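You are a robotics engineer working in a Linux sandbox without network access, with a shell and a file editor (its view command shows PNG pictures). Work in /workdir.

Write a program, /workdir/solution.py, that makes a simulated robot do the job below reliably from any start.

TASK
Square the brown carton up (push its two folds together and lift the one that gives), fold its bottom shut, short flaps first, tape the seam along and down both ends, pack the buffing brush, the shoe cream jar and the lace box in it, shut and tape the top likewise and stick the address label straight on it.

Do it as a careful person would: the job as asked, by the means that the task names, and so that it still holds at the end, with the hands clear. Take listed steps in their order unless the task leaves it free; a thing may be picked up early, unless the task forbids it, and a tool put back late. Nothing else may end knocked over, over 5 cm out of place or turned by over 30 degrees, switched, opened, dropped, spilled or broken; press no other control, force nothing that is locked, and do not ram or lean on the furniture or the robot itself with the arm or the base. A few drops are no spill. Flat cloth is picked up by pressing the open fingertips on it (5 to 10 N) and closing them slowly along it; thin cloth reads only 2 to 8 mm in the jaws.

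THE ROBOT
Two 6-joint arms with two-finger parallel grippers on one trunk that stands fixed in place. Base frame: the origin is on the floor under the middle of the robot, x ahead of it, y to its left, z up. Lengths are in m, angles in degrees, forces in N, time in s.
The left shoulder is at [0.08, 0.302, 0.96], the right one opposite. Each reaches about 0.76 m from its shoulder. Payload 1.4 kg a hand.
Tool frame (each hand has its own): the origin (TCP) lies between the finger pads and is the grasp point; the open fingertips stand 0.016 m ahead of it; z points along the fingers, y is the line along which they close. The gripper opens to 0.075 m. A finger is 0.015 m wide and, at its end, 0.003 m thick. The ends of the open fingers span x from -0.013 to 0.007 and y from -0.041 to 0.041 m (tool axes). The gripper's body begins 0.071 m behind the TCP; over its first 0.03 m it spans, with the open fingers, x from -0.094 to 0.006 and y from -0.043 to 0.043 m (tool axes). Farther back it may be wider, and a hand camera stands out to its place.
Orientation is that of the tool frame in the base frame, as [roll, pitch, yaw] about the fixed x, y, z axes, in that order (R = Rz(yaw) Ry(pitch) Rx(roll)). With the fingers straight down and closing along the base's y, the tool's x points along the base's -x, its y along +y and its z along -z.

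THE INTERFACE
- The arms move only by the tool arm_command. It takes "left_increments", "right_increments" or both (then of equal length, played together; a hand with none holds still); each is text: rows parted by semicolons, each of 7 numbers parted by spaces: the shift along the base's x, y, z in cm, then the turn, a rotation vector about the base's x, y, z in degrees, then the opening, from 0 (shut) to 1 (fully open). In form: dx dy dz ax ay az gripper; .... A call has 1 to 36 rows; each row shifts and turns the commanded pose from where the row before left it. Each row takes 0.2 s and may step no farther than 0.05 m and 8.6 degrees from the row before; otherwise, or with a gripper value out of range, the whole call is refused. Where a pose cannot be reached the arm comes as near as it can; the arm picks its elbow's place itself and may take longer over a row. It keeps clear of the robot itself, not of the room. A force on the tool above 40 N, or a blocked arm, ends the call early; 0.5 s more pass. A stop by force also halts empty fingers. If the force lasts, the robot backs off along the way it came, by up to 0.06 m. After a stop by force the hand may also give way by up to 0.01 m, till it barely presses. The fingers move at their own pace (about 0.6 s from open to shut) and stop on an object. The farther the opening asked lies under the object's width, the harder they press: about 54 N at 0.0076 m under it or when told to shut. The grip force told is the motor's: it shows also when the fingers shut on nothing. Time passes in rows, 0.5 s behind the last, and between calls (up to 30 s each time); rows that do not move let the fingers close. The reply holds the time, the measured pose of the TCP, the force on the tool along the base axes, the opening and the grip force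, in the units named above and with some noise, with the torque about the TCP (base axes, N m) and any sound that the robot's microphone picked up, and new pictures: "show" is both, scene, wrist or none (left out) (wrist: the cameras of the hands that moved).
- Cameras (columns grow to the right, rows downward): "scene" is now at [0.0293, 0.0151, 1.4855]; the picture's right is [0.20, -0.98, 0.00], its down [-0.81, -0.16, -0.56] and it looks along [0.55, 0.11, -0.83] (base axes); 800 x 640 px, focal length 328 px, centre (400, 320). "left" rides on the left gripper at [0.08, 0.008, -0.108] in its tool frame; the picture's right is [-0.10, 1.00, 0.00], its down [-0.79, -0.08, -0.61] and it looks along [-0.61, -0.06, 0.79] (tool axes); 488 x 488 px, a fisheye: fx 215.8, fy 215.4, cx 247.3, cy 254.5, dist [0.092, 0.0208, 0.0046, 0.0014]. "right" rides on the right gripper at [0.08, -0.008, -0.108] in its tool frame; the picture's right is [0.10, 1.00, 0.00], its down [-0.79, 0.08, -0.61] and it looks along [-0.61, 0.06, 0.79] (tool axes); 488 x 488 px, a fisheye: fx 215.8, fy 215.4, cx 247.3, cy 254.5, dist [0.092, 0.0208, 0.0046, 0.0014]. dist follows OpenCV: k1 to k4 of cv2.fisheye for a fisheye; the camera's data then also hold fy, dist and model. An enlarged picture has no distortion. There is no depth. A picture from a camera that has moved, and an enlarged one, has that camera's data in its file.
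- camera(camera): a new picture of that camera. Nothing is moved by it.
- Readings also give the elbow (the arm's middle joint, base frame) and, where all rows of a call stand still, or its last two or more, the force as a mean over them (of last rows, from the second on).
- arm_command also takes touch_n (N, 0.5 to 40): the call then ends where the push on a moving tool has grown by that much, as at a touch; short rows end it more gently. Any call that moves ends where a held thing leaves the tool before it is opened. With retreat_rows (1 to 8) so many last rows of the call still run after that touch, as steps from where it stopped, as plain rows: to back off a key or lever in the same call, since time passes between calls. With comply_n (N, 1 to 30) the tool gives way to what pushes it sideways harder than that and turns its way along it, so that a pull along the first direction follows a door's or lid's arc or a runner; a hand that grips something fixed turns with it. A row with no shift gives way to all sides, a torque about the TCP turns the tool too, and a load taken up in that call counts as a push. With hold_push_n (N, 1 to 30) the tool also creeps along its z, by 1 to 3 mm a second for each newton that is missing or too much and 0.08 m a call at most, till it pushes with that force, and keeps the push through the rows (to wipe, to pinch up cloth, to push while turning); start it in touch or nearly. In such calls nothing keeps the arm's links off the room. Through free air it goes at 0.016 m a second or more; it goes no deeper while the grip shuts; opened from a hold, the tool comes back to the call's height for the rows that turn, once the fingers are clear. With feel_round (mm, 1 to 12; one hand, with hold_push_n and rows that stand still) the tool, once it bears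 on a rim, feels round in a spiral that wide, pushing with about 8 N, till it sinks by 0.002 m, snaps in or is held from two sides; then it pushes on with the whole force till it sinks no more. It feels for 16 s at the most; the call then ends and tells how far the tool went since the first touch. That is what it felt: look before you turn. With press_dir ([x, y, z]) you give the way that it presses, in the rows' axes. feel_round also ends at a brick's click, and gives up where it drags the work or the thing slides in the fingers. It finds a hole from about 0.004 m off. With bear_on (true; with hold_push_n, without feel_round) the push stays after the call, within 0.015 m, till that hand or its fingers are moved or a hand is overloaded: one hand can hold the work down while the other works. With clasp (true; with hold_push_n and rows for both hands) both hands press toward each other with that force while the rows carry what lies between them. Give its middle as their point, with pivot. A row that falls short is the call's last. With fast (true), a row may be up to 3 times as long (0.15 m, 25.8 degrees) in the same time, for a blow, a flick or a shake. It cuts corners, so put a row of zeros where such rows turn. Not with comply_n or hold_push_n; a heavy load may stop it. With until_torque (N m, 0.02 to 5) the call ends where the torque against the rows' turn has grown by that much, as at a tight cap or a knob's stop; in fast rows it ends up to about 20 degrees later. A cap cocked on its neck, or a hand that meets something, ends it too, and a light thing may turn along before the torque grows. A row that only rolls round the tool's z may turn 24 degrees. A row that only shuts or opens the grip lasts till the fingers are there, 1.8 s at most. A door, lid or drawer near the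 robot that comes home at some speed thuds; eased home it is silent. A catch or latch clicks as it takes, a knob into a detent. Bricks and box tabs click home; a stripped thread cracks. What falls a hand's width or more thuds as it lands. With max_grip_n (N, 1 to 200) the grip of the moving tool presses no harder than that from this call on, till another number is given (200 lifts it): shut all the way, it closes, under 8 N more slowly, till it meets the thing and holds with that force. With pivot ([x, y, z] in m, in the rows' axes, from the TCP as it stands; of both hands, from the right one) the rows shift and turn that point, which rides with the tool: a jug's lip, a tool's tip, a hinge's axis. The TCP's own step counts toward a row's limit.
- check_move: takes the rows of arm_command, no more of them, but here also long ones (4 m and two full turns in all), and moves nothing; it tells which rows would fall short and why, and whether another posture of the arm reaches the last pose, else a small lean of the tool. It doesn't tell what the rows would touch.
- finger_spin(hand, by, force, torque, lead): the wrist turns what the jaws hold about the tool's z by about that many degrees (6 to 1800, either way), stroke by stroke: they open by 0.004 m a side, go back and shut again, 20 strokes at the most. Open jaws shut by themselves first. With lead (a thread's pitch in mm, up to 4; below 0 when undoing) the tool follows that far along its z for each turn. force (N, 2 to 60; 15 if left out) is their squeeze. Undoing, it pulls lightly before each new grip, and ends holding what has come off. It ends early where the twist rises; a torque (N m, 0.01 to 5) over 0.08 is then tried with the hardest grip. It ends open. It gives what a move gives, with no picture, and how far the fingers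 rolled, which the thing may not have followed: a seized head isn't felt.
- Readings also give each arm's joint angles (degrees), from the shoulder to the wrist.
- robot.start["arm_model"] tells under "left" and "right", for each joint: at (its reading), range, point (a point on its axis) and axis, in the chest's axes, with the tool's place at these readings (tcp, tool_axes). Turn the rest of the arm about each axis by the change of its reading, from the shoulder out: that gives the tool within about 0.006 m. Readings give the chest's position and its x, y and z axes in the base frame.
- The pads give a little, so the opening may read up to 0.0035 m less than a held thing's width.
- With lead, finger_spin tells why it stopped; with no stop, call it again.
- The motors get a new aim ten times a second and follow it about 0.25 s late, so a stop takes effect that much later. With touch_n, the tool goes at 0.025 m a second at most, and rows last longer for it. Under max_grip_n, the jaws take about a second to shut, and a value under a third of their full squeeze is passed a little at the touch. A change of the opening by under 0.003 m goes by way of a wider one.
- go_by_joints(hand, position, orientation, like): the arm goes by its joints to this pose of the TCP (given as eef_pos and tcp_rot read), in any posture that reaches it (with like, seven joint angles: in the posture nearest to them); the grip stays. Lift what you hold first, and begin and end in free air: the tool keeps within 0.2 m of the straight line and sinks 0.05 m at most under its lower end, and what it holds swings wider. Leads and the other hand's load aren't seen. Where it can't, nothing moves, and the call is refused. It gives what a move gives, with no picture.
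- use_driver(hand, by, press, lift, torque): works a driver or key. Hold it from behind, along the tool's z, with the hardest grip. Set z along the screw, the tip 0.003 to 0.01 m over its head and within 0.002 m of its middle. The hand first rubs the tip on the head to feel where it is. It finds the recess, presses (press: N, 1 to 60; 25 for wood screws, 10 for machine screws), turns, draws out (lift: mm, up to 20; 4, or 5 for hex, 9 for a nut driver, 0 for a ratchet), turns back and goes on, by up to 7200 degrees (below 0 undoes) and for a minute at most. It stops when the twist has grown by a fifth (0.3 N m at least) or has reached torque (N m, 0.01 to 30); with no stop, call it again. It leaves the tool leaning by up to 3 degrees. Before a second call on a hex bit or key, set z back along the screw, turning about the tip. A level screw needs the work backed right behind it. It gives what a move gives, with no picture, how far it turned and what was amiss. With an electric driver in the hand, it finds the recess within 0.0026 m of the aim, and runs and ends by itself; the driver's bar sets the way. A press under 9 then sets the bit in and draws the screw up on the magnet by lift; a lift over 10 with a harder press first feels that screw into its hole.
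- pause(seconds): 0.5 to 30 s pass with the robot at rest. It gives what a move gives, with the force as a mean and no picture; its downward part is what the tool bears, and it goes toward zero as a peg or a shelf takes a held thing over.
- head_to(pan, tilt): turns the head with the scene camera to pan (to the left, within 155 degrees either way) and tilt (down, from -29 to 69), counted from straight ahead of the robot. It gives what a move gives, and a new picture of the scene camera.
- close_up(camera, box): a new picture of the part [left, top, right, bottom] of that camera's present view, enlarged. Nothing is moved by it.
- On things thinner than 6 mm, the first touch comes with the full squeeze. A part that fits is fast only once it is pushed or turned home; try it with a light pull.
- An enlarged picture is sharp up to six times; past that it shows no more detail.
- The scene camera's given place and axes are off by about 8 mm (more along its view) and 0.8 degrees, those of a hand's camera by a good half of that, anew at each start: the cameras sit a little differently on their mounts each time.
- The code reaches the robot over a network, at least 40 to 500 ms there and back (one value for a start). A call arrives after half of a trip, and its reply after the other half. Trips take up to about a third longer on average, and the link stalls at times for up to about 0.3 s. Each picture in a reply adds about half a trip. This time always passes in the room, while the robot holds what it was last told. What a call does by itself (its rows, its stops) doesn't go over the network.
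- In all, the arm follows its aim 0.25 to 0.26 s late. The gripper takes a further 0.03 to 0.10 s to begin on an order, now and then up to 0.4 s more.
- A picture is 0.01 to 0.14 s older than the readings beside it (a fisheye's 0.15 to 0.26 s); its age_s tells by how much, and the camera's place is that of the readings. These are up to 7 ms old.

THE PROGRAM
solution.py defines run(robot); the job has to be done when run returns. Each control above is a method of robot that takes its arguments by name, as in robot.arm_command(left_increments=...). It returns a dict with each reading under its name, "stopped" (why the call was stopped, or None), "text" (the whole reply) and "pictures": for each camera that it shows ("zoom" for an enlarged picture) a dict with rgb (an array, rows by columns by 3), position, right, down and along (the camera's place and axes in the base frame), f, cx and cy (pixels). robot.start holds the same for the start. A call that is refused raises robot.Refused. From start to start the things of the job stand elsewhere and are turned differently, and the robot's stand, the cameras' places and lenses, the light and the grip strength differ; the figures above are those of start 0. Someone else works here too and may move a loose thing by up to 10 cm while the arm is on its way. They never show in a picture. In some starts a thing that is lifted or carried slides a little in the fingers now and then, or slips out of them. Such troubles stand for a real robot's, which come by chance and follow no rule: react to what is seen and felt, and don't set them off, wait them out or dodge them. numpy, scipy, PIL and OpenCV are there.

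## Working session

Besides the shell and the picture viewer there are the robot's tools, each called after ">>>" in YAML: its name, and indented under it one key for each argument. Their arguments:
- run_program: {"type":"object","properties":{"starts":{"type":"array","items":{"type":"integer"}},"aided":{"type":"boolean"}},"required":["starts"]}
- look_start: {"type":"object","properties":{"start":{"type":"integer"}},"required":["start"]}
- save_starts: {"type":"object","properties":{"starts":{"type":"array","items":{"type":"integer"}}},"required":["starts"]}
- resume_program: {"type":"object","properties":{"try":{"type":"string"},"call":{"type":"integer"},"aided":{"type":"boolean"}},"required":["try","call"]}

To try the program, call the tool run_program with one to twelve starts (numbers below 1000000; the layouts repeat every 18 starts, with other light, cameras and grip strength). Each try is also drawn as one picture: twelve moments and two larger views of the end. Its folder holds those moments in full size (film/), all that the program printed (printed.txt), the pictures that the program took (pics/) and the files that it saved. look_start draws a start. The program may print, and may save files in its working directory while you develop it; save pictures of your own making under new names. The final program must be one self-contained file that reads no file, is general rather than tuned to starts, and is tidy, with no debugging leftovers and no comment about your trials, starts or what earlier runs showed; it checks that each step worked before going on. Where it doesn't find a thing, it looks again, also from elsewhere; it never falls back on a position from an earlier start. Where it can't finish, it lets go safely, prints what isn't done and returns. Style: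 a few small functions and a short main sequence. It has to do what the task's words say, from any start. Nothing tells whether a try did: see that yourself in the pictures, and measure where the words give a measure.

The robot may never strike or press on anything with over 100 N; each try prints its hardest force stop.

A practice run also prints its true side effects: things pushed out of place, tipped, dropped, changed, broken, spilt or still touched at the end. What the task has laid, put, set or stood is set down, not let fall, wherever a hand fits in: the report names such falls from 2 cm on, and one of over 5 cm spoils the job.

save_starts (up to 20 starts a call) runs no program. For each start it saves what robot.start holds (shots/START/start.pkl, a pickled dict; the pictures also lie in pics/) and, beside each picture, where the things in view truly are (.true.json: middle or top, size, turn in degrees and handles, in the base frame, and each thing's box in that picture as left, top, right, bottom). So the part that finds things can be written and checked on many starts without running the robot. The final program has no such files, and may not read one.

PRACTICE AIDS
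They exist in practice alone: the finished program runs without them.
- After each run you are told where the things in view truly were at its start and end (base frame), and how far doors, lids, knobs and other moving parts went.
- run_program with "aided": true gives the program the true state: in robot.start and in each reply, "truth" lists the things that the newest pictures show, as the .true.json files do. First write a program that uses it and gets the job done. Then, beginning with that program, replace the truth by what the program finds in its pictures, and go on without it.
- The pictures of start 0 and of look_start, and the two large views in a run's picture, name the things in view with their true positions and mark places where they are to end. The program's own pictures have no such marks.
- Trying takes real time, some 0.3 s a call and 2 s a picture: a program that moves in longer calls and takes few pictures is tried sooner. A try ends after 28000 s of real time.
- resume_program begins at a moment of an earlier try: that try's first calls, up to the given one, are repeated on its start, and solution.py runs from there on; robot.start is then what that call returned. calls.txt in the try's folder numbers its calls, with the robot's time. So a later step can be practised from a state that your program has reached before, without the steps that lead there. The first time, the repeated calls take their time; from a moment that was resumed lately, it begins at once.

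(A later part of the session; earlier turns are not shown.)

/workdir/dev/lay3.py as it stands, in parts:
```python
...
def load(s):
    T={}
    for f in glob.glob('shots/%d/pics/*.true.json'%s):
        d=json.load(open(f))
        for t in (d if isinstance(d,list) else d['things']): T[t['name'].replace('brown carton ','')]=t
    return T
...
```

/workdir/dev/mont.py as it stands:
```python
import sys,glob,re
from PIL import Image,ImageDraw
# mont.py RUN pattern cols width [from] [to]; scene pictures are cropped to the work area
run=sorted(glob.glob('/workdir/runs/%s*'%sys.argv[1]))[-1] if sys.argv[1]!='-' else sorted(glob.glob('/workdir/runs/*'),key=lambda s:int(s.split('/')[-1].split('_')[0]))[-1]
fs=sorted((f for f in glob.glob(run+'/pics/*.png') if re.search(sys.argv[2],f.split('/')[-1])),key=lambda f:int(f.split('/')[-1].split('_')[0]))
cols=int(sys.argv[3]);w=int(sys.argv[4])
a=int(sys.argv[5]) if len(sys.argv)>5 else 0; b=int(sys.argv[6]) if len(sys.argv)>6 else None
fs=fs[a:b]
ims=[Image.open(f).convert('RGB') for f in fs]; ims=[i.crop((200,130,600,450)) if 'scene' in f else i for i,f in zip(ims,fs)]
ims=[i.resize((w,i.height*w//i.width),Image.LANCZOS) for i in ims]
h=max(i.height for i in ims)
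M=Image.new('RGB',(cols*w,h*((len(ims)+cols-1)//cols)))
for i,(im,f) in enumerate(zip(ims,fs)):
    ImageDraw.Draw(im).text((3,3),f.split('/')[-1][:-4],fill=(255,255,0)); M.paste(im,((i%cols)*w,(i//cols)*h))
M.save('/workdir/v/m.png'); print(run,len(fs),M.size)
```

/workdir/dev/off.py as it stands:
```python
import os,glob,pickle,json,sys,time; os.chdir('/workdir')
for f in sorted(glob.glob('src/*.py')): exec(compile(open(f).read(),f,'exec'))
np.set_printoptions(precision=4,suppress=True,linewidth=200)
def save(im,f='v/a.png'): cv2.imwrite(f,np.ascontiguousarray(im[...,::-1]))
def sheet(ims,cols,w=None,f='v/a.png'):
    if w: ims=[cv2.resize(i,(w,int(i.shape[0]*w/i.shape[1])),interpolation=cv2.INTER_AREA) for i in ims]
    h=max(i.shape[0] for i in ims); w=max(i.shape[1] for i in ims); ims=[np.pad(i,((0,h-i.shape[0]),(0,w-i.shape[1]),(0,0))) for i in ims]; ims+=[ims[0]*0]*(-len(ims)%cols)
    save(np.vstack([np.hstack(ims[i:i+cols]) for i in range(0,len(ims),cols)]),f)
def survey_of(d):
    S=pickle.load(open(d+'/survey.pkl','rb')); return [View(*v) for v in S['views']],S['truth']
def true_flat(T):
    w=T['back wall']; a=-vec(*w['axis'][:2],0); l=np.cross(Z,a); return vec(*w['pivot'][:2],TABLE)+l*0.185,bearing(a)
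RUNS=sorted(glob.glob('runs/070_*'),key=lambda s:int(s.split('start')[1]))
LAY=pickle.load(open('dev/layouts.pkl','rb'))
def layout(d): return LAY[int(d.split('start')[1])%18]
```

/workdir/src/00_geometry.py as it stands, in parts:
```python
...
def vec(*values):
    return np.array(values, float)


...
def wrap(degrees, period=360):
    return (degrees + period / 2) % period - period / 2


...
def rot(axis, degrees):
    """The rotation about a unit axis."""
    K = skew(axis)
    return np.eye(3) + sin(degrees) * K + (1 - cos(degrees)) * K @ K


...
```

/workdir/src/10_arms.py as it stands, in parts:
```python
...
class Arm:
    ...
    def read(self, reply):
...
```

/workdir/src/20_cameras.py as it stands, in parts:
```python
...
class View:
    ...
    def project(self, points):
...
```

View /workdir/v/a.png

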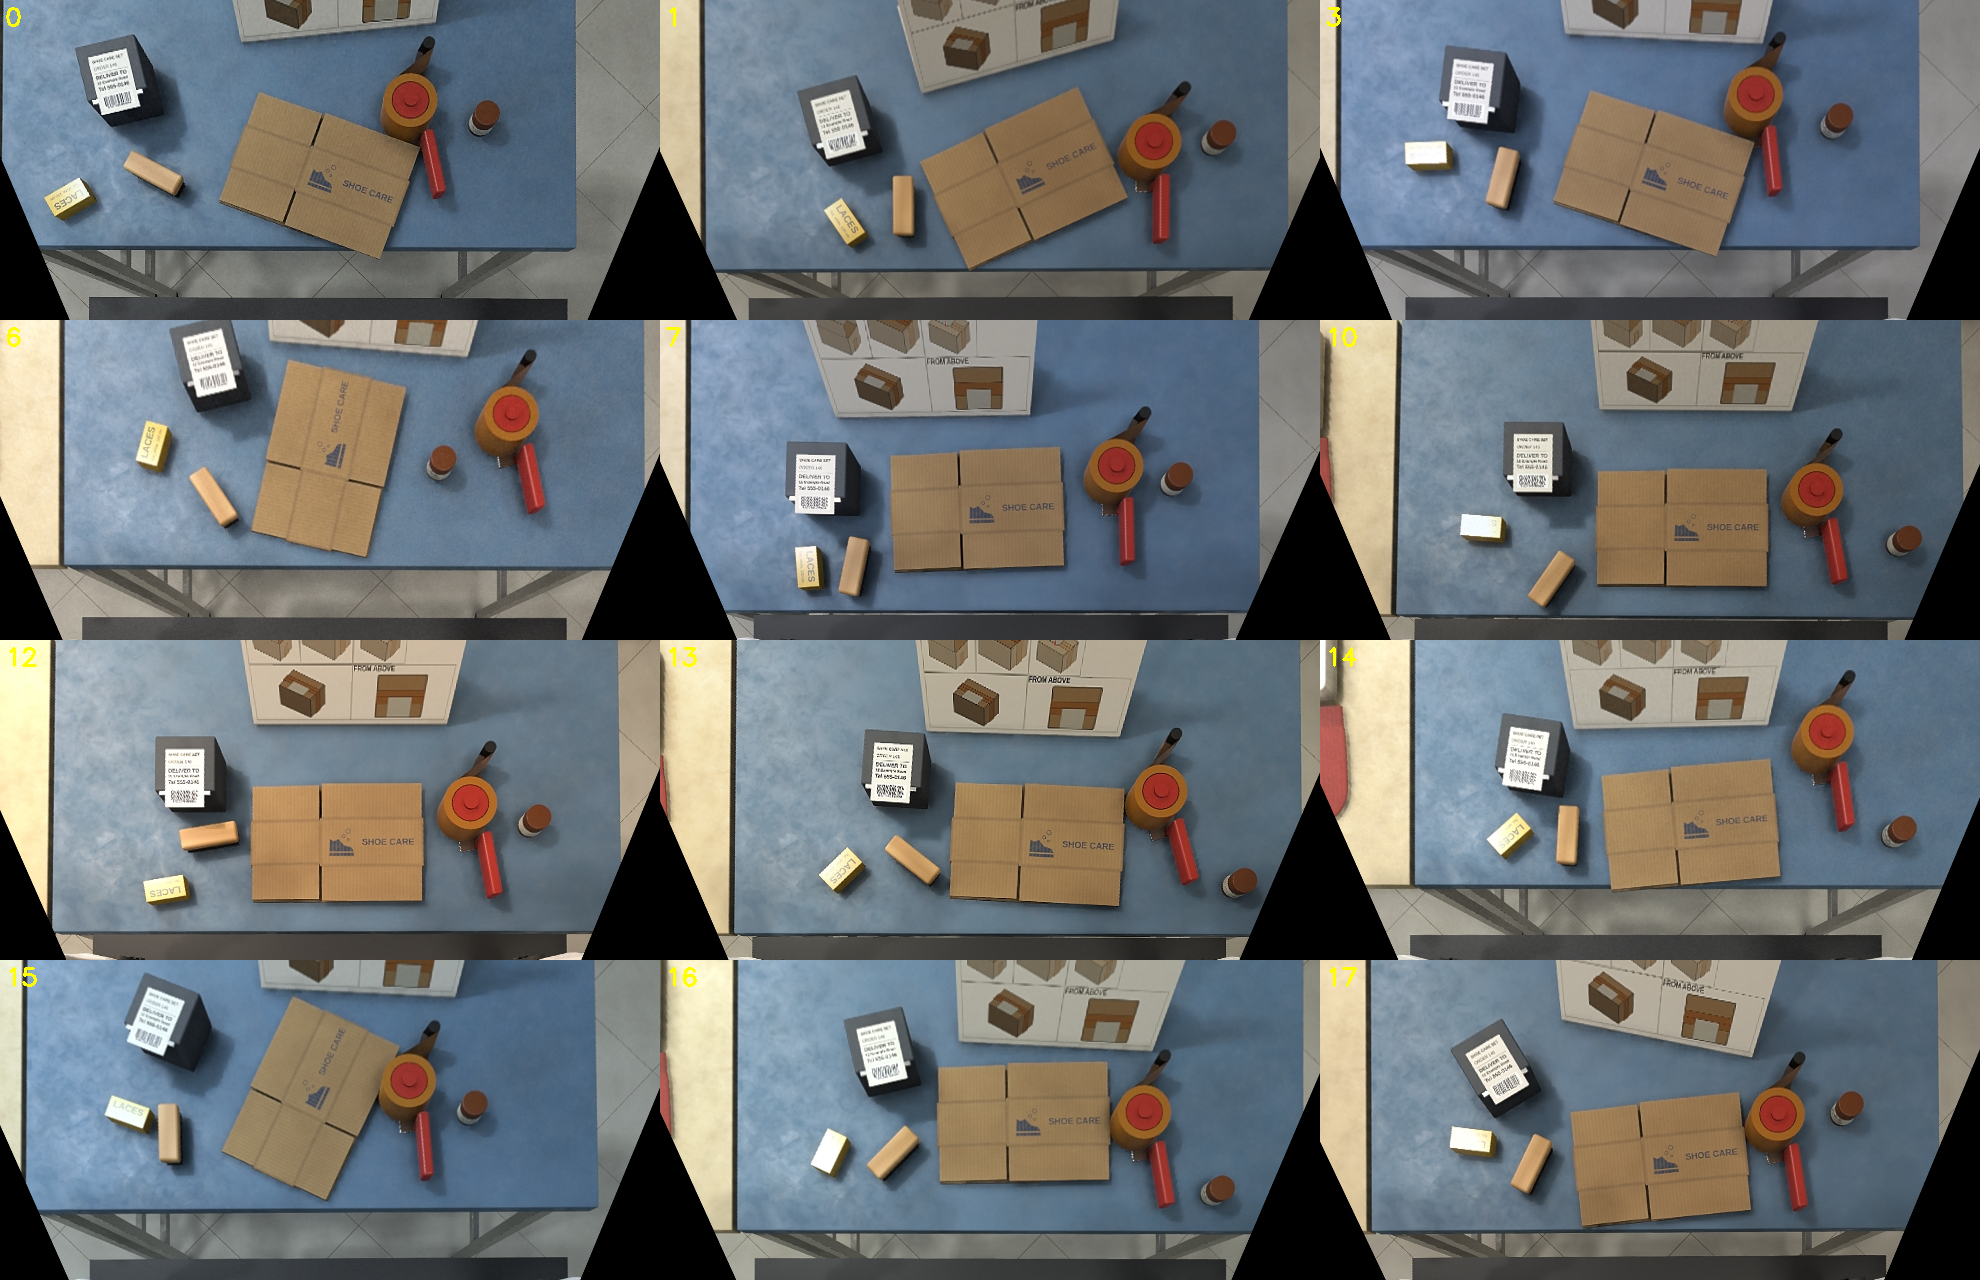

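View /workdir/v/b.png

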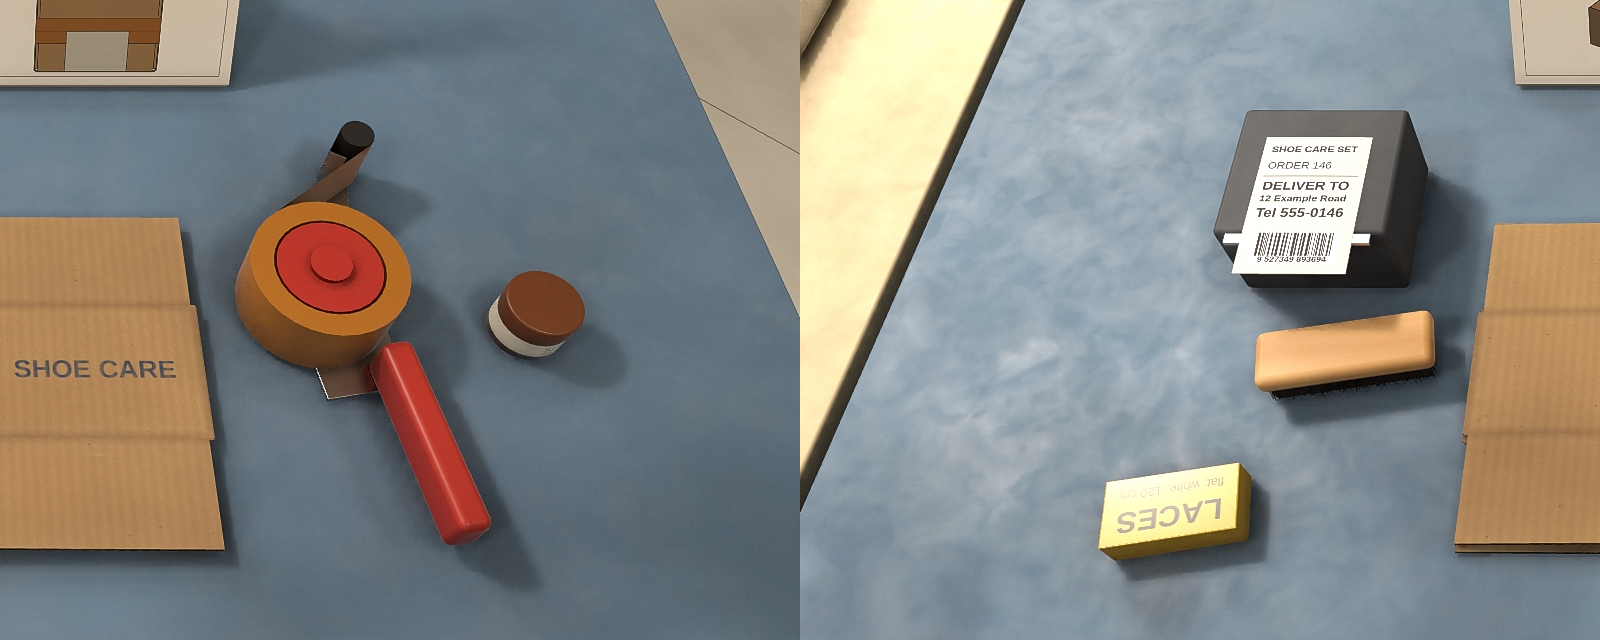

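```bash
cd /workdir; cat > /tmp/v2.py <<'E'
exec(open('/workdir/dev/off.py').read())
def balanced(rgb):
    f=rgb.astype(np.float32)+4; s=f[::4,::4].reshape(-1,3); blue=s[(s[:,2]>1.15*s[:,0])&(s[:,2]>1.02*s[:,1])&(s[:,1]>1.05*s[:,0])&(s[:,1]>40)]
    ref=np.median(blue/blue[:,1:2],0); return f*(vec(0.76,1,1.25)/ref),ref,np.median(blue[:,1])
def hsv(c,g): h=cv2.cvtColor(np.float32(c).reshape(1,1,3),cv2.COLOR_RGB2HSV)[0,0]; return '%4.0f %.2f %.1f'%(wrap(h[0]),h[1],h[2]/g)
print(' '*28+'carton|brush|lace|jar|red|roll|feeder|label')
for d in RUNS:
    V,T=survey_of(d); v=V[1]; f,ref,g=balanced(v.rgb); L=layout(d); c,yaw=L['flat']
    def at(t,*o): return vec(*t['centre'])+rot(Z,t['yaw'])@vec(*o)
    P=[vec(*c,0.75)+rot(Z,yaw)@Y*0.1,at(T['buffing brush'],0,0,0.017),at(T['lace box'],0.03,0.015,0.012),at(T['shoe cream jar'],0,0,0.02),at(T['red tape gun'],-0.09,-0.018,0.01),at(T['red tape gun'],0.037,0.054,0.026),at(T['label feeder'],0.05,0,0.038),at(T['address label'],0,0.05,0)]
    print('%2s'%d[14:],ref[[0,2]].round(2),'%3.0f'%g,' | '.join(hsv(np.median(f[y-2:y+3,x-2:x+3].reshape(-1,3),0),g) for x,y in v.project(np.array(P)).astype(int)),[ (balanced(V[k].rgb)[1][[0,2]]).round(2).tolist() for k in(2,3)])
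for d in RUNS[::3]:
    S=pickle.load(open(d+'/shots.pkl','rb')); print(d[9:],[(balanced(S[k][2]['rgb'])[1][[0,2]]).round(2).tolist() for k in(8,9,11,22,23,25)])
print({k:(t['size'],t['centre'][2]) for k,t in T.items() if 'size' in t}, T['red tape gun'])
E
python3 /tmp/v2.py
```

```text
                            carton|brush|lace|jar|red|roll|feeder|labelTraceback (most recent call last):
  File "/tmp/v2.py", line 10, in <module>
    P=[vec(*c,0.75)+rot(Z,yaw)@Y*0.1,at(T['buffing brush'],0,0,0.017),at(T['lace box'],0.03,0.015,0.012),at(T['shoe cream jar'],0,0,0.02),at(T['red tape gun'],-0.09,-0.018,0.01),at(T['red tape gun'],0.037,0.054,0.026),at(T['label feeder'],0.05,0,0.038),at(T['address label'],0,0.05,0)]
                                                                                                                                             ~^^^^^^^^^^^^^^^^
KeyError: 'red tape gun'
```

```bash
cd /workdir; cat >> dev/off.py <<'E'
def start_truth(d):
    T=dict(survey_of(d)[1]); T.update({k:t for k,t in layout(d).items() if isinstance(t,dict)})
    n=int(d.split('start')[1])%18
    T.setdefault('red tape gun',dict(centre=[0.548,-0.384,0.769],yaw=12) if n==6 else dict(centre=[0.439,-0.327,0.769],yaw=10)); return T
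E
sed -i 's/V,T=survey_of(d);/V=survey_of(d)[0]; T=start_truth(d);/' /tmp/v2.py; python3 /tmp/v2.py;  python3 -c "
exec(open('/workdir/dev/off.py').read())
print([list(survey_of(d)[1]) for d in RUNS[:2]])"
```

```text
                            carton|brush|lace|jar|red|roll|feeder|label
 0 [0.8  1.19] 115   38 0.33 1.3 |   36 0.26 1.7 |   53 0.59 0.8 |   22 0.59 0.7 |    2 0.66 1.2 |   35 0.69 1.2 | -150 0.22 0.9 | -160 0.10 2.2 [[0.7900000214576721, 1.2100000381469727], [0.8199999928474426, 1.1699999570846558]]
 1 [0.84 1.15] 102   38 0.34 1.3 |   38 0.37 1.7 |   46 0.26 1.1 |   23 0.57 0.8 |   -1 0.60 1.0 |   34 0.67 1.2 | -150 0.24 0.7 | -161 0.11 2.3 [[0.8199999928474426, 1.1699999570846558], [0.8500000238418579, 1.1299999952316284]]
[['brown carton', 'buffing brush', 'inside', 'shoe cream jar', 'lace box', 'address label'], ['brown carton', 'buffing brush', 'inside', 'shoe cream jar', 'lace box', 'address label']]Traceback (most recent call last):
  File "/tmp/v2.py", line 10, in <module>
    P=[vec(*c,0.75)+rot(Z,yaw)@Y*0.1,at(T['buffing brush'],0,0,0.017),at(T['lace box'],0.03,0.015,0.012),at(T['shoe cream jar'],0,0,0.02),at(T['red tape gun'],-0.09,-0.018,0.01),at(T['red tape gun'],0.037,0.054,0.026),at(T['label feeder'],0.05,0,0.038),at(T['address label'],0,0.05,0)]
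                                                                                                                                                                                                                             ~^^^^^^^^^^^^^^^^
KeyError: 'label feeder'
```

```bash
cd /workdir; sed -i "s/at(T\['label feeder'\],0.05,0,0.038)/at(T['address label'],0.05,0.026,0)/; s/,\[ (balanced(V\[k\].rgb)\[1\]\[\[0,2\]\]).round(2).tolist() for k in(2,3)\])/)/; s/\.round(2)\.tolist()/.astype(float).round(2).tolist()/g; s/vec(0.76,1,1.25)/vec(0.8,1,1.2)/" /tmp/v2.py; python3 /tmp/v2.py
```

```text
                            carton|brush|lace|jar|red|roll|feeder|label
 0 [0.8  1.19] 115   35 0.39 1.3 |   32 0.33 1.8 |   49 0.63 0.8 |   21 0.62 0.8 |    3 0.69 1.3 |   33 0.72 1.3 | -155 0.14 0.9 |  158 0.02 2.1
 1 [0.84 1.15] 102   34 0.40 1.4 |   35 0.42 1.8 |   40 0.33 1.2 |   22 0.61 0.8 |    0 0.62 1.1 |   32 0.69 1.2 | -150 0.16 0.7 |  170 0.03 2.2
 3 [0.81 1.25] 114   35 0.38 1.3 |   34 0.36 1.7 |   87 0.04 2.3 |   20 0.62 0.8 |    1 0.59 1.4 |   32 0.72 1.3 | -144 0.22 0.4 |  124 0.02 2.1
 6 [0.84 1.15] 128   37 0.37 1.3 |   34 0.36 1.8 |   53 0.38 1.9 |   22 0.61 0.9 |    2 0.60 1.4 |   32 0.72 1.3 | -146 0.21 0.8 | -165 0.05 2.0
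 7 [0.81 1.22] 107   35 0.39 1.4 |   33 0.37 1.7 |   45 0.39 2.1 |   21 0.62 0.9 |    1 0.57 1.4 |   32 0.72 1.3 | -149 0.13 1.0 |   85 0.03 2.3
10 [0.85 1.13] 102   35 0.38 1.4 |   35 0.39 1.7 | -153 0.23 1.5 |   21 0.61 0.8 |    3 0.63 1.4 |   33 0.73 1.3 | -145 0.12 0.9 | -148 0.09 0.9
12 [0.88 1.09] 124   36 0.39 1.4 |   33 0.39 1.8 |   77 0.24 2.0 |   21 0.61 0.9 |    4 0.67 1.4 |   33 0.72 1.3 | -151 0.12 0.9 | -152 0.16 2.3
13 [0.85 1.1 ] 117   36 0.38 1.3 |   35 0.41 1.6 |   61 0.15 2.1 |   21 0.59 0.7 |    3 0.70 1.3 |   33 0.73 1.3 | -153 0.12 0.8 | -159 0.07 2.2
14 [0.82 1.15] 120   36 0.38 1.4 |   35 0.41 1.7 |   47 0.61 1.0 |   22 0.61 0.8 |    3 0.69 1.4 |   32 0.72 1.3 | -141 0.15 0.6 |  168 0.03 2.0
15 [0.78 1.22] 112   35 0.38 1.4 |   33 0.33 1.9 | -150 0.24 1.5 |   22 0.61 0.9 |    3 0.69 1.4 |   32 0.71 1.4 | -148 0.15 0.8 | -156 0.09 1.3
16 [0.81 1.16] 120   36 0.38 1.4 |   34 0.39 1.8 | -136 0.02 2.2 |   21 0.59 0.8 |    3 0.69 1.3 |   32 0.72 1.3 | -150 0.13 0.9 | -163 0.02 2.2
17 [0.84 1.13] 107   35 0.40 1.4 |   33 0.39 1.8 | -154 0.09 2.5 |   21 0.62 0.9 |    4 0.69 1.4 |   32 0.73 1.4 | -148 0.14 0.9 |  155 0.02 2.0
start0 [[0.81, 1.22], [0.82, 1.2], [0.83, 1.21], [0.81, 1.21], [0.8, 1.23], [0.81, 1.21]]
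start6 [[0.79, 1.18], [0.81, 1.17], [0.79, 1.19], [0.83, 1.16], [0.82, 1.18], [0.83, 1.16]]
start12 [[0.86, 1.11], [0.88, 1.1], [0.87, 1.11], [0.8, 1.16], [0.79, 1.17], [0.79, 1.17]]
start15 [[0.83, 1.17], [0.85, 1.16], [0.84, 1.17], [0.83, 1.15], [0.82, 1.16], [0.82, 1.15]]Traceback (most recent call last):
  File "/tmp/v2.py", line 14, in <module>
    print({k:(t['size'],t['centre'][2]) for k,t in T.items() if 'size' in t}, T['red tape gun'])
                        ~^^^^^^^^^^
KeyError: 'centre'
```

```bash
cd /workdir; ls runs/067_start14/pics/*.png | xargs -n1 basename | tr '\n' ' ' | cut -c1-1500; cat runs/067_start14/pics/$(ls runs/067_start14/pics | grep json | head -1) | tr -d ' \n' | cut -c1-400; echo; grep -v '^   l ' runs/067_start14/printed.txt | cut -c1-130 | head -50
```

```text
397_zoom.png 400_scene.png 405_scene.png 406_scene.png 411_scene.png 412_scene.png 419_scene.png 423_scene.png 429_scene.png 432_scene.png 433_scene.png 440_scene.png 442_scene.png 444_scene.png 446_scene.png 450_scene.png 451_scene.png 456_scene.png 458_scene.png 460_scene.png 462_scene.png 466_scene.png 467_scene.png 471_scene.png 473_scene.png 475_scene.png 477_scene.png 479_scene.png 481_scene.png 483_scene.png 484_zoom.png 485_scene.png 487_scene.png 500_scene.png 504_scene.png 513_scene.png 514_scene.png 524_scene.png 525_scene.png 536_scene.png 537_scene.png 546_scene.png 547_scene.png 557_scene.png 558_scene.png 575_scene.png 576_scene.png 586_scene.png 587_scene.png 588_scene.png 589_zoom.png 603_scene.png 604_zoom.png 608_scene.png 613_scene.png 
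{"position":[0.0237,-0.0125,1.4794],"right":[-0.1777,-0.9841,0.0],"down":[-0.8593,0.1552,-0.4874],"along":[0.4796,-0.0866,-0.8732],"f":1728.1,"cx":615.0,"cy":375.0,"age_s":0.052}

look C [0.491, 0.0, 0.792] -95.0 90 Kt:1 Kw:91 lb:90 lt:-1 lw:89 rb:90 rw:89
free C [0.49, 0.006, 0.792] -94.0 90 Kb:90 Kt:1 Kw:91 fb:90 lb:90 lt:49 lw:89 rb:90 rw:89
look C [0.49, 0.006, 0.792] -94.0 90 Kb:90 Kt:1 Kw:91 fb:90 lb:90 lt:49 lw:89 rb:90 rw:89
free C [0.488, 0.006, 0.792] -95.0 90 Kt:1 Kw:91 fb:90 lb:90 lt:49 lw:89 rb:90 rt:51 rw:89
look C [0.488, 0.006, 0.792] -95.0 90 Kt:1 Kw:91 fb:90 lb:90 lt:49 lw:89 rb:90 rt:51 rw:89
by      t628 l [0.417 0.096 0.885] lag [1.9 1.7 1. ] [-0. -1. -0.] F [-3.  0. -1.] | r [ 0.33  -0.049  0.9  ] lag [-0.7  0.4  0.5]
most C [0.489, 0.005, 0.792] -95.0 90 Kb:90 Kt:-1 Kw:91 fb:90 lb:90 lt:139 lw:89 rb:90 rt:52 rw:89
   d 46 h 37 [ 0.001 -0.001  0.   ] [-0. -3.  5.]
look C [0.499, 0.006, 0.792] -94.0 90 Kb:90 Kt:-1 Kw:91 lb:90 lt:84 lw:89 rb:90 rt:50 rw:89
by      t668 l [0.352 0.084 0.899] lag [-1.2  0.2  2. ] [-0.  0. -0.] F [-1.  1.  2.] | r [ 0.416 -0.073  0.886] lag [ 0.4 -0.8 -0
most C [0.499, 0.0, 0.793] -94.0 90 Kb:90 Kw:91 fb:90 lb:90 lt:84 lw:89 rb:90 rt:139 rw:89
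   d 51 h 44 [ 0.    -0.006  0.001] [1. 3. 4.]
shorts C [0.499, 0.0, 0.792] -94.0 90 Kb:90 Kw:91 fb:90 lb:90 lt:84 lw:89 rb:90 rt:84 rw:89
look C [0.499, 0.0, 0.792] -94.0 90 Kb:90 Kw:91 fb:90 lb:90 lt:84 lw:89 rb:90 rt:84 rw:89
pinch   t710 l [0.35  0.078 0.899] lag [0.8 0.4 1.2] [-0. -0. -0.] F [ 2. -0.  1.]
look C [0.505, -0.054, 0.793] -48.0 90 Kb:90 Kw:91 fb:90 lb:90 lt:84 lw:89 rb:90 rt:84
roll15 C [0.505, -0.055, 0.793] -47.0 90 Kb:90 Kt:14 Kw:91 fb:90 lb:90 lt:84 lw:89 rb:90 rt:84
roll30 C [0.506, -0.055, 0.792] -47.0 90 Kb:90 Kt:28 Kw:91 fb:90 lb:90 lt:84 lw:89 rb:90 rt:85
roll42 C [0.507, -0.056, 0.793] -47.0 90 Kb:90 Kt:41 Kw:91 fb:90 lb:90 lt:86 lw:89 rb:90 rt:87
let go C [0.508, -0.056, 0.792] -47.0 90 Kb:90 Kt:19 Kw:91 fb:90 lb:90 lt:84 lw:89 rb:90 rt:84
look C [0.508, -0.056, 0.792] -47.0 90 Kb:90 Kt:19 Kw:91 fb:90 lb:90 lt:84 lw:89 rb:90 rt:84
near C [0.509, -0.054, 0.793] -46.0 90 Kb:90 Kt:90 Kw:90 fb:90 lt:90 lw:90 rb:90 rt:90 rw:90
        t736 l [ 0.464 -0.007  0.902] lag [-2.1  0.9 -1.4] [-0.  0. -1.] F [ 0.  0. -0.] | r [ 0.497 -0.178  0.853] lag [-4.  -1.5
roll15 C [0.51, -0.054, 0.792] -46.0 90 Kb:90 Kt:90 Kw:90 fb:90 ft:14 lt:90 lw:90 rb:90 rt:90 rw:90
roll30 C [0.51, -0.054, 0.792] -46.0 90 Kb:90 Kt:90 Kw:90 ft:29 lb:90 lt:90 lw:90 rb:90 rt:90 rw:90
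roll42 C [0.51, -0.054, 0.792] -46.0 90 Kb:90 Kt:90 Kw:90 ft:41 lb:90 lt:90 lw:90 rb:90 rt:90 rw:90
let go C [0.51, -0.054, 0.792] -46.0 90 Kb:90 Kt:90 Kw:90 fb:90 ft:18 lt:90 lw:90 rb:90 rt:90 rw:90
look C [0.51, -0.054, 0.792] -46.0 90 Kb:90 Kt:90 Kw:90 fb:90 ft:18 lt:90 lw:90 rb:90 rt:90 rw:90
by      t752 l [ 0.481 -0.024  0.907] lag [-2.1  2.3 -2.1] [ 0.  0. -0.] F [ 2. -0.  1.] | r [ 0.497 -0.178  0.853] lag [-4.2 -1.7
   hook 30 [53. 45. 51.] [-3. -0.  3.]
    C [0.51, -0.054, 0.792] -46.0 90 Kb:90 Kt:90 Kw:90 fb:90 ft:29 lt:90 lw:90 rb:90 rt:90 rw:90
   hook 45 [42. 44. 44.] [-5.  1.  2.]
    C [0.51, -0.054, 0.792] -46.0 90 Kb:90 Kt:90 Kw:90 ft:44 lb:90 lt:90 lw:90 rb:90 rt:90 rw:90
   hook 60 [30. 45. 30.] [-4.  0.  3.]
    C [0.51, -0.054, 0.792] -46.0 90 Kb:90 Kt:90 Kw:90 ft:64 lb:90 lt:90 lw:90 rb:90 rt:90 rw:90
   hook 75 [25. 44. 13.] [-5.  1.  7.]
    C [0.51, -0.054, 0.792] -46.0 90 Kt:90 Kw:90 fb:90 ft:87 lb:90 lt:90 lw:90 rb:90 rt:90 rw:90
   hook 90 [23. 44.  8.] [-7.  1. -4.]
    C [0.51, -0.054, 0.792] -46.0 90 Kt:90 Kw:90 fb:90 ft:90 lb:90 lt:90 lw:90 rb:90 rt:90 rw:90
held C [0.51, -0.054, 0.792] -46.0 90 Kt:90 Kw:90 fb:90 ft:90 lb:90 lt:92 lw:90 rb:90 rt:92 rw:90
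        t763 l [ 0.429 -0.072  0.85 ] lag [-5.7 -2.7 -3.8] [-1.  1. -1.] F [ 0.  3. 20.] | r [ 0.498 -0.178  0.852] lag [-4.5 -1.7
alone C [0.51, -0.054, 0.792] -46.0 90 Kb:90 Kt:90 Kw:90 fb:90 ft:90 lb:90 lt:93 lw:90 rb:90 rt:93
        t768 l [ 0.429 -0.072  0.85 ] lag [-5.5 -2.7 -3.7] [-1.  1. -1.] F [-2.  4. 21.] | r [ 0.35  -0.328  1.003] lag [ 0.1 -1.8
look C [0.51, -0.054, 0.792] -46.0 90 Kb:90 Kt:90 Kw:90 ft:90 lb:90 lt:93 lw:90 rb:90 rt:93 rw:90
        t768 l [ 0.429 -0.072  0.85 ] lag [-5.5 -2.7 -3.7] [-1.  1. -1.] F [-2.  4. 21.] | r [ 0.35  -0.328  1.003] lag [ 0.1 -1.8
gun [0.498, -0.48, 0.769] -105.0 0
margin 35.518503325234036 26.760265205486093
at      t779 r [ 0.491 -0.43   0.765] lag [ 2.  -0.4  2.2] [ 0. -0. -0.] F [-6.  1.  1.]
gap 0.0219 52.3 [-3.6, 0.5, 0.5]
look C [0.51, -0.054, 0.792] -46.0 90 Kb:90 Kt:90 Kw:90 ft:90 lb:90 lt:93 lw:90 rb:90 rt:93
```

```bash
cd /workdir; python3 dev/mont.py 067_start14 scene 6 330 0 36
```

```text
/workdir/runs/067_start14 36 (1980, 1584)
```

View /workdir/v/m.png

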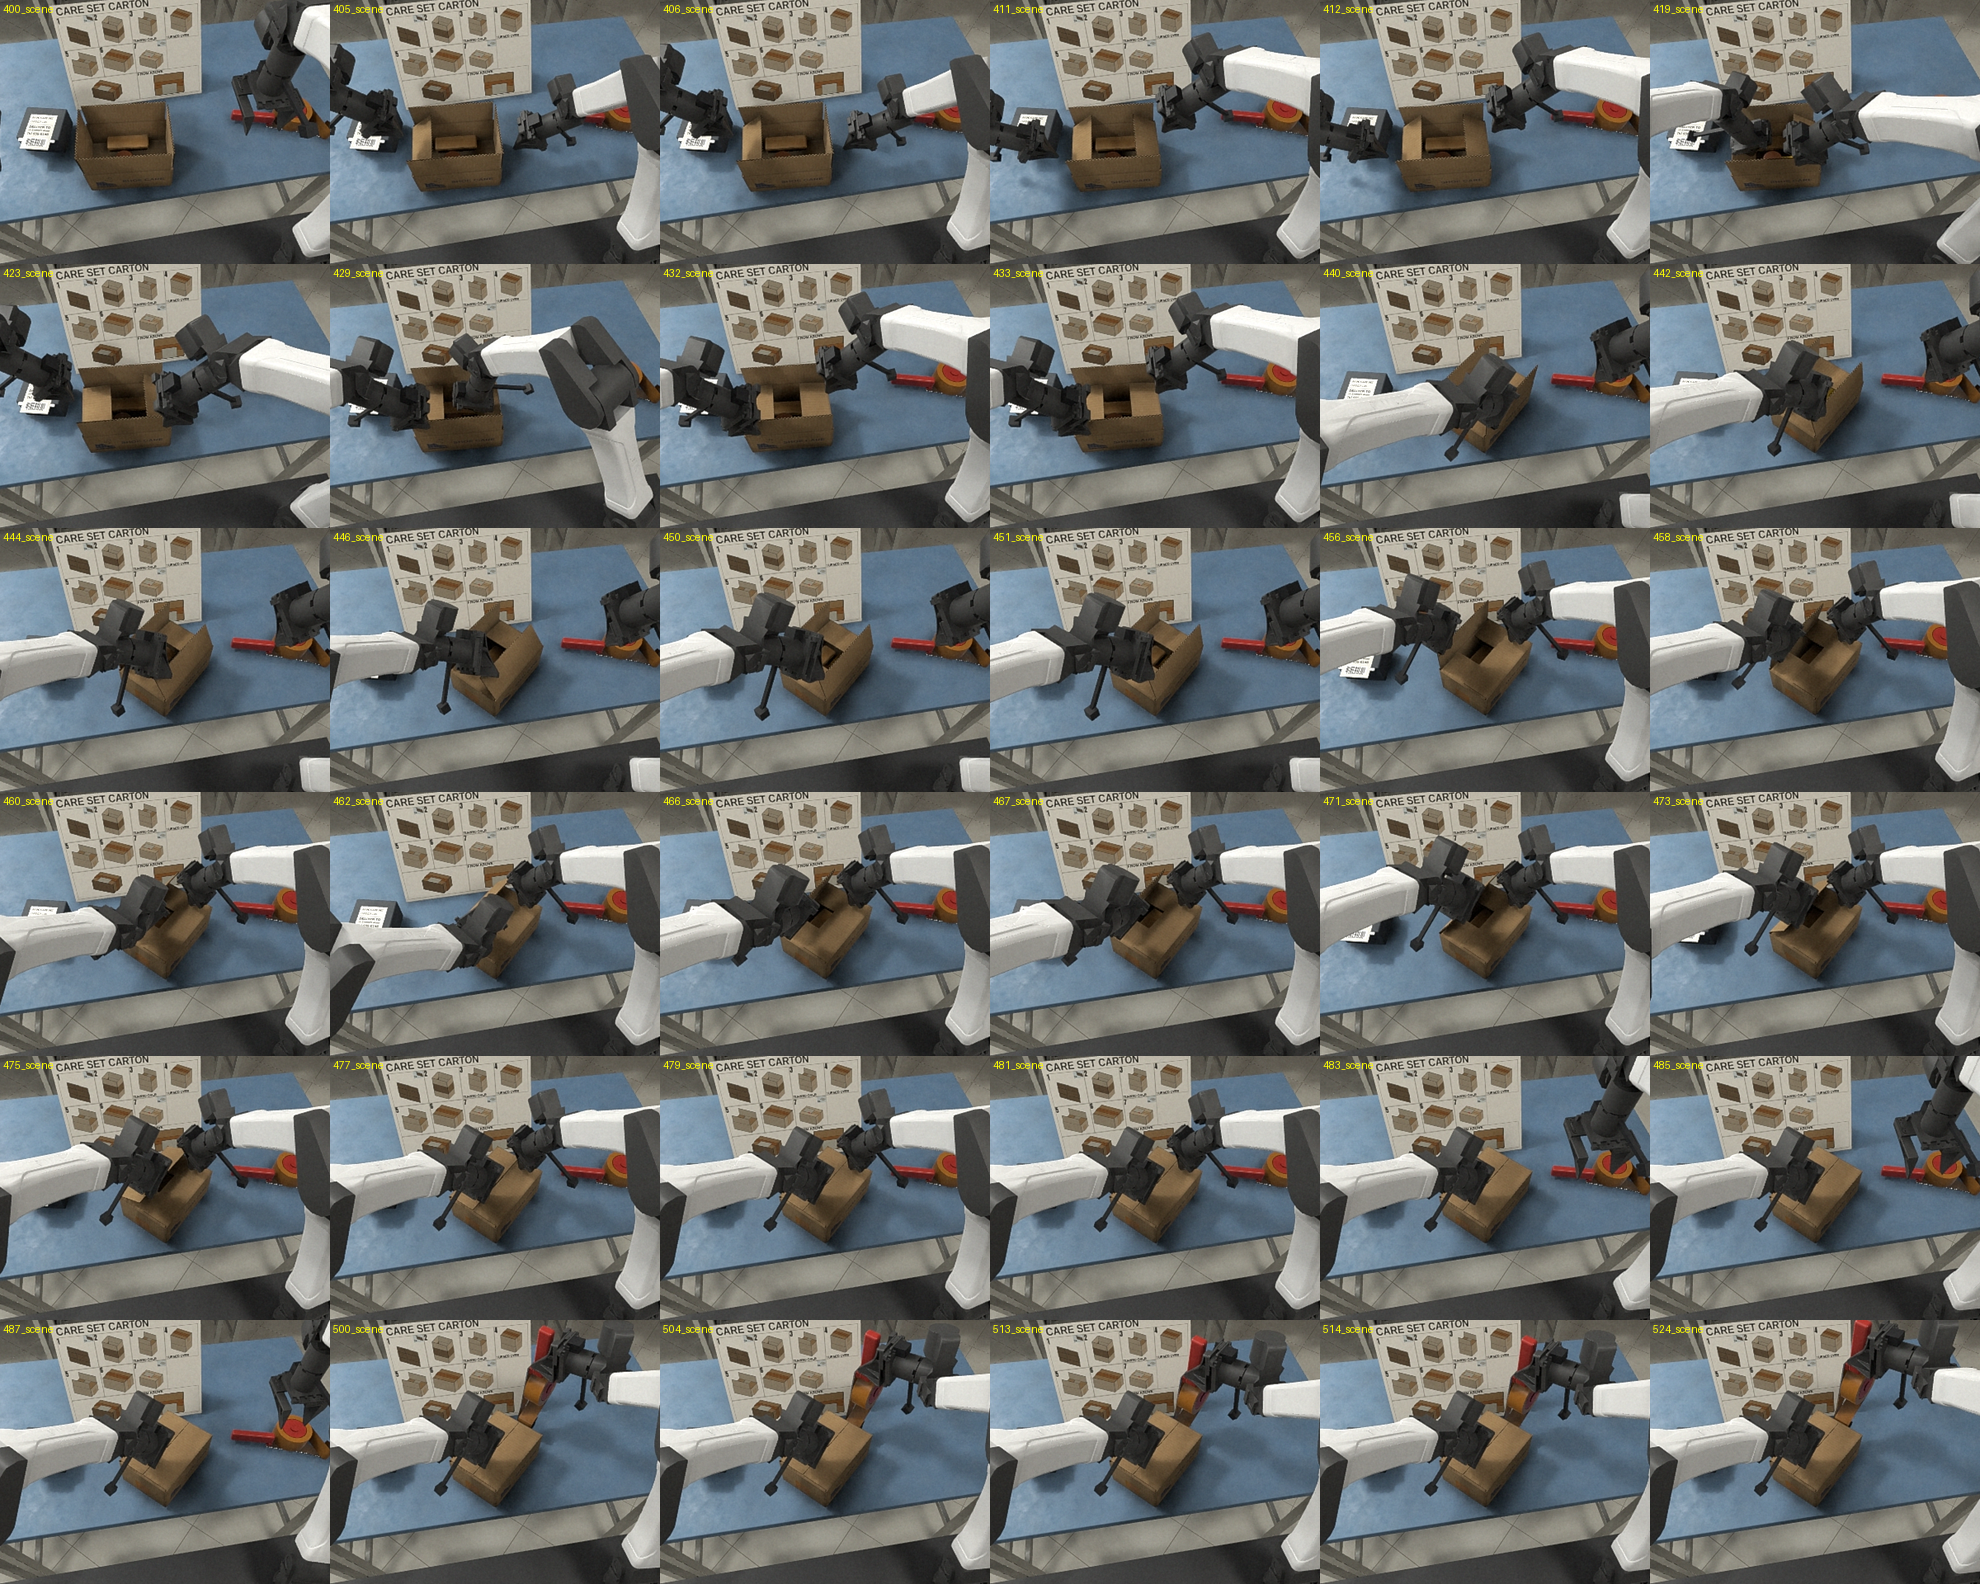

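```bash
cd /workdir; sed -n '/^gap 0.0219/,$p' runs/067_start14/printed.txt | grep -v '^   C\|^N ' | sed 's/\(C \[[^]]*\] [-0-9.]*\).*/\1/; s/  */ /g; s/felt//' | cut -c1-100 | awk '/heard/{printf " <%s%s>",$4,$5; next}{printf "\n%s",$0}' | head -80; grep -h shrink runs/02[3-6]*/printed.txt | cut -c1-110; grep -A14 shrink runs/026_start14/printed.txt | cut -c1-200
```

```text
gap 0.0219 52.3 [-3.6, 0.5, 0.5]
look C [0.51, -0.054, 0.792] -46.0
moved (array([ 0.455 , -0.1071, 0.8425]), 44.0) [ 0.455 -0.1071 0.8425] 44.0
 l -126 h -50 at [ 1. -127. -49.] T 0.0 side -0.0  [-0. 0. -0.1]
 l -126 h -50 at [ 2. -126. -48.] T 0.0 side -0.1  [-0.2 0.9 -0.2]
 l -126 h -50 at [ 2. -127. -48.] T 0.0 side -0.2  [-0.3 1.5 -0.2]
 l -126 h -50 at [ 2. -127. -48.] T 0.0 side -0.3  [-0.4 2. -0.1]
 l -126 h -50 at [ 2. -128. -48.] T 0.0 side -0.5  [-0.7 2.6 0. ]
 l -126 h -50 at [ 3. -129. -48.] T 0.0 side -0.8  [-1. 3.1 0.1] <rip']>
 l -126 h -50 at [ 2. -130. -48.] T 0.0 side -0.9  [-1. 3.7 -0.1]
 l -126 h -50 at [ 3. -131. -47.] T 0.0 side -1.0  [-1.2 4.2 -0. ]
 true [ 0. -127. -49.] [0. 0. 0.]
 l -126 h -45 at [ 1. -131. -46.] T 0.4 side -1.5  [-2. 4.4 1.1]
 l -126 h -40 at [ 1. -131. -42.] T 1.0 side -2.0  [-2.5 4.4 1.7] <rip']>
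 l -126 h -35 at [ 0. -131. -35.] T 0.9 side -2.0  [-1.9 4.4 1.1]
 l -126 h -30 at [ -0. -131. -30.] T 1.0 side -2.0  [-2.1 4.4 1.3]
 l -126 h -25 at [ -0. -131. -25.] T 0.9 side -1.9  [-1.8 4.4 1. ]
 l -126 h -20 at [ -0. -132. -22.] T 1.3 side -2.3  [-2.6 4.5 1.9] <rip']>
 l -126 h -15 at [ -0. -131. -16.] T 1.5 side -2.4  [-2.4 4.4 1.8]
 l -126 h -10 at [ -2. -132. -11.] T 1.3 side -2.0  [-1.7 4.5 1.3]
 l -126 h -5 at [ -1. -131. -5.] T 1.1 side -1.8  [-1.5 4.4 1.2]
 true [ -6. -127. -7.] [0. 0. 0.]
 l -126 h 4 at [ -0. -129. 4.] T 1.2 side -1.8  [-1.7 0.2 1.3]
 l -122 h 18 at [ 1. -124. 19.] T 0.2 side -0.2  [-0. 0.1 -0.1]
 l -102 h 19 at [ -1. -100. 16.] T 0.1 side -0.0  [-0.8 0.1 0.8]
 l -102 h 16 at [ -0. -100. 16.] T 0.0 side 0.0  [-0. -0. -1.]
 l -102 h 16 at [ -0. -100. 15.] T 0.0 side 0.1  [-0.1 -0.1 -1.4]
 l -102 h 16 at [ 1. -100. 15.] T 0.0 side -0.1  [-0.5 -0.1 -1.6]
 l -102 h 16 at [ 1. -100. 15.] T 0.0 side -0.3  [-0.7 -0.1 -2.1]
 l -102 h 16 at [ 1. -101. 16.] T 0.0 side -0.6  [-0.9 -0.1 -2.6] <rip']>
 l -102 h 16 at [ 1. -101. 16.] T 0.0 side -0.8  [-1. -0.1 -3.2]
 l -102 h 16 at [ 1. -102. 16.] T 0.0 side -0.9  [-1. -0. -3.9]
 true [ -1. -102. 14.] [0. 0. 0.]
 l -96 h 16 at [ 0. -99. 17.] T 0.1 side -1.0  [-0.7 0.2 -6.2]
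 l -90 h 16 at [ 0. -98. 17.] T 0.4 side -0.9  [-0.5 0.6 -6.3] <rip']>
 l -84 h 16 at [ 1. -89. 18.] T 0.6 side -1.2  [-1. 0.7 -6. ]
 l -78 h 16 at [ 1. -82. 17.] T 0.7 side -1.3  [-1. 0.8 -6.2]
 l -72 h 16 at [ -1. -75. 18.] T 0.8 side -1.1  [-0.3 0.9 -6.9] <rip']>
 l -66 h 16 at [ 0. -66. 18.] T 0.8 side -1.2  [-0.7 0.8 -6.6]
 l -60 h 16 at [ -0. -60. 18.] T 0.8 side -1.1  [-0.4 0.8 -6.9] <rip']>
 l -40 h 16 at [ 0. -40. 18.] T 0.8 side -1.1  [-0.3 0.8 -7. ]
 true [ -5. -41. 14.] [0. 0. 0.] <rip']>
 l -10 h 16 at [ 1. -9. 19.] T 0.8 side -1.5  [-0.2 0.6 -7.3] <rip']>
 l 20 h 16 at [ 2. 18. 20.] T 1.0 side -2.2  [-0.8 0.7 -6.9] <rip']>
 l 50 h 16 at [-2. 46. 20.] T 1.2 side -2.2  [ 0.2 0.2 -8.4] <rip']>
 l 75 h 16 at [-5. 68. 19.] T 1.7 side -1.8  [-0.5 1.2 -7.3] <rip']>
 l 85 h 16 at [-1. 81. 19.] T 2.0 side -2.3  [-1.8 2.2 -6.3]
hold t860 l [ 0.482 -0.06 0.854] lag [-1.9 5.9 -7.3] [2. 2. 1.] F [-3. 2. 16.] | r [ 0.397 -0.05 0.8
 true [-4. 79. 14.] [0. 0. 0.]
 l 90 h 16 at [-2. 87. 17.] T 2.0 side -2.2  [-2. 2.1 -4.2] <rip']>
 l 95 h 16 at [-3. 93. 17.] T 1.8 side -1.9  [-1.2 1.4 -4.7]
 l 100 h 16 at [ -2. 100. 16.] T 1.6 side -1.4  [-0.8 1.2 -4.6]
 l 105 h 16 at [ -1. 104. 16.] T 1.5 side -1.2  [-0.9 1.3 -4.3]
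 l 108 h 16 at [ 1. 114. 16.] T 0.6 side -0.5  [ 0.3 -0.2 -1. ]
 l 120 h 17 at [ 4. 124. 14.] T 0.5 side -1.0  [-1.6 0.9 0.7]
 l 130 h 4 at [ -2. 128. 1.] T 0.5 side -0.6  [-1.4 0.8 0.3]
 l 128 h -8 at [ 1. 128. -10.] T 0.0 side -1.0  [-1.4 0.6 0.4]
 l 126 h -8 at [ 1. 127. -11.] T 0.0 side -1.7  [-1.8 -0.5 1. ]
 l 126 h -8 at [ 1. 128. -9.] T 0.0 side -2.2  [-1.7 -1.7 0.2]
 l 126 h -8 at [ 2. 129. -10.] T 0.0 side -2.8  [-2.5 -2.1 0.4] <rip']>
 l 126 h -8 at [ 2. 130. -10.] T 0.0 side -3.0  [-3.2 -2.7 0.4]
 l 126 h -8 at [ 3. 130. -10.] T 0.0 side -3.0  [-3.6 -3. 0.6]
 l 126 h -8 at [ 3. 130. -10.] T 0.0 side -3.0  [-3.7 -3.4 0.7]
 l 126 h -8 at [ 4. 130. -10.] T 0.0 side -3.0  [-3.9 -3.8 0.8]
 l 126 h -8 at [ 3. 130. -11.] T 0.0 side -3.0  [-3.6 -4.5 0.7]
 true [ -2. 124. -11.] [-1. -1. 0.]
 l 126 h -13 at [ -3. 122. -15.] T 0.0 side -2.6  [-3.3 -3.9 0.6] <rip']>
 l 126 h -18 at [ -3. 122. -19.] T 0.3 side -1.9  [-2.6 -4.1 0.3]
 l 126 h -23 at [ -4. 122. -23.] T 0.8 side -1.0  [-1.4 -4.4 -0.4]
 l 126 h -28 at [ -4. 121. -29.] T 1.2 side -0.1  [-0.9 -4.1 -0.6]
 l 126 h -33 at [ -4. 120. -33.] T 1.7 side 0.9  [-0.1 -3.9 -1. ]
 l 126 h -38 at [ -4. 119. -39.] T 2.0 side 1.7  [ 0.1 -3.3 -0.9]
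 l 126 h -43 at [ -1. 119. -44.] T 2.0 side 1.9  [-0.3 -2.4 -0.5]
 l 126 h -48 at [ -0. 119. -47.] T 2.0 side 2.1  [-0.2 -2.3 -0.8]
 l 126 h -53 at [ 0. 119. -53.] T 2.0 side 2.0  [-0.4 -2. -0.4]
 true [ 0. 116. -52.] [ -1. -10. 0.]
down C [0.514, -0.06, 0.792] -44.0
 l 126 h -50 at [ 6. 132. -59.] T 0.0 side -0.8  [-1.7 2.2 1.6]
 l 126 h -50 at [ 0. 123. -48.] T 0.4 side -0.5  [-1.2 0.5 -0. ]
shrink 12.5 C [0.414, -0.003, 0.742] -87.0 0 Kw:149 lw:31
shrink 9.4 C [0.413, -0.004, 0.742] -88.0 0 Kw:153 lw:27
shrink 9.4 C [0.413, -0.004, 0.742] -88.0 0 Kw:153 lw:27
90 C None None None Kw:86 lw:94
        t40 l [0.394 0.099 0.747] lag [ 3.1 -0.1  0.1] [0. 0. 1.] F [ 1.  5. 10.] | r [ 0.398 -0.112  0.894] lag [ 2.2  5.3 -0.4] [ 1. -0.  0.] F [-7. -6. -1.]
top C [0.407, -0.01, 0.742] -89.0 0 Kw:80 lt:6 lw:100 rw:100
        t42 l [0.394 0.099 0.747] lag [ 3.  -0.   0.1] [0. 0. 1.] F [1. 5. 9.] | r [ 0.399 -0.097  0.89 ] lag [  0.6  -9.4 -20.9] [-3.  1.  0.] F [ 4. -1. 14.]
left off C [0.406, -0.009, 0.742] -89.0 0 Kw:78 lw:102 rw:102
120 C [0.405, -0.004, 0.742] -89.0 0 Kw:52 lw:128 rw:128
        t50 l [0.386 0.208 0.931] lag [-0.8  1.3  6. ] [-0. -1. -0.] F [ 0. -0. -1.] | r [ 0.393 -0.024  0.864] lag [-0.1  8.4  4.5] [2. 0. 0.] F [-6. -6. -0.]
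end C [0.405, -0.008, 0.742] -88.0 0 Kw:45 lw:135 rw:135
        t52 l [0.386 0.208 0.931] lag [-0.9  1.2  5.8] [-0. -1. -0.] F [ 0. -0. -1.] | r [ 0.396 -0.017  0.85 ] lag [ -1.7 -10.7 -25.2] [-3.  0.  1.] F [ 4.  1. 15.]
back C [0.403, -0.041, 0.742] -86.0 0 Kw:76 lw:104 rw:104
        t56 l [0.386 0.208 0.931] lag [-1.2  1.1  5.5] [-0. -1. -0.] F [ 1. -1. -2.] | r [ 0.399 -0.118  0.889] lag [ 2.5 -5.7 -2.4] [-1. -0.  0.] F [3. 2. 4.]
free C [0.403, -0.041, 0.742] -86.0 0 Kw:93 lw:87 rw:87
later C [0.403, -0.041, 0.742] -86.0 0 Kw:93 lw:87 rw:87
```

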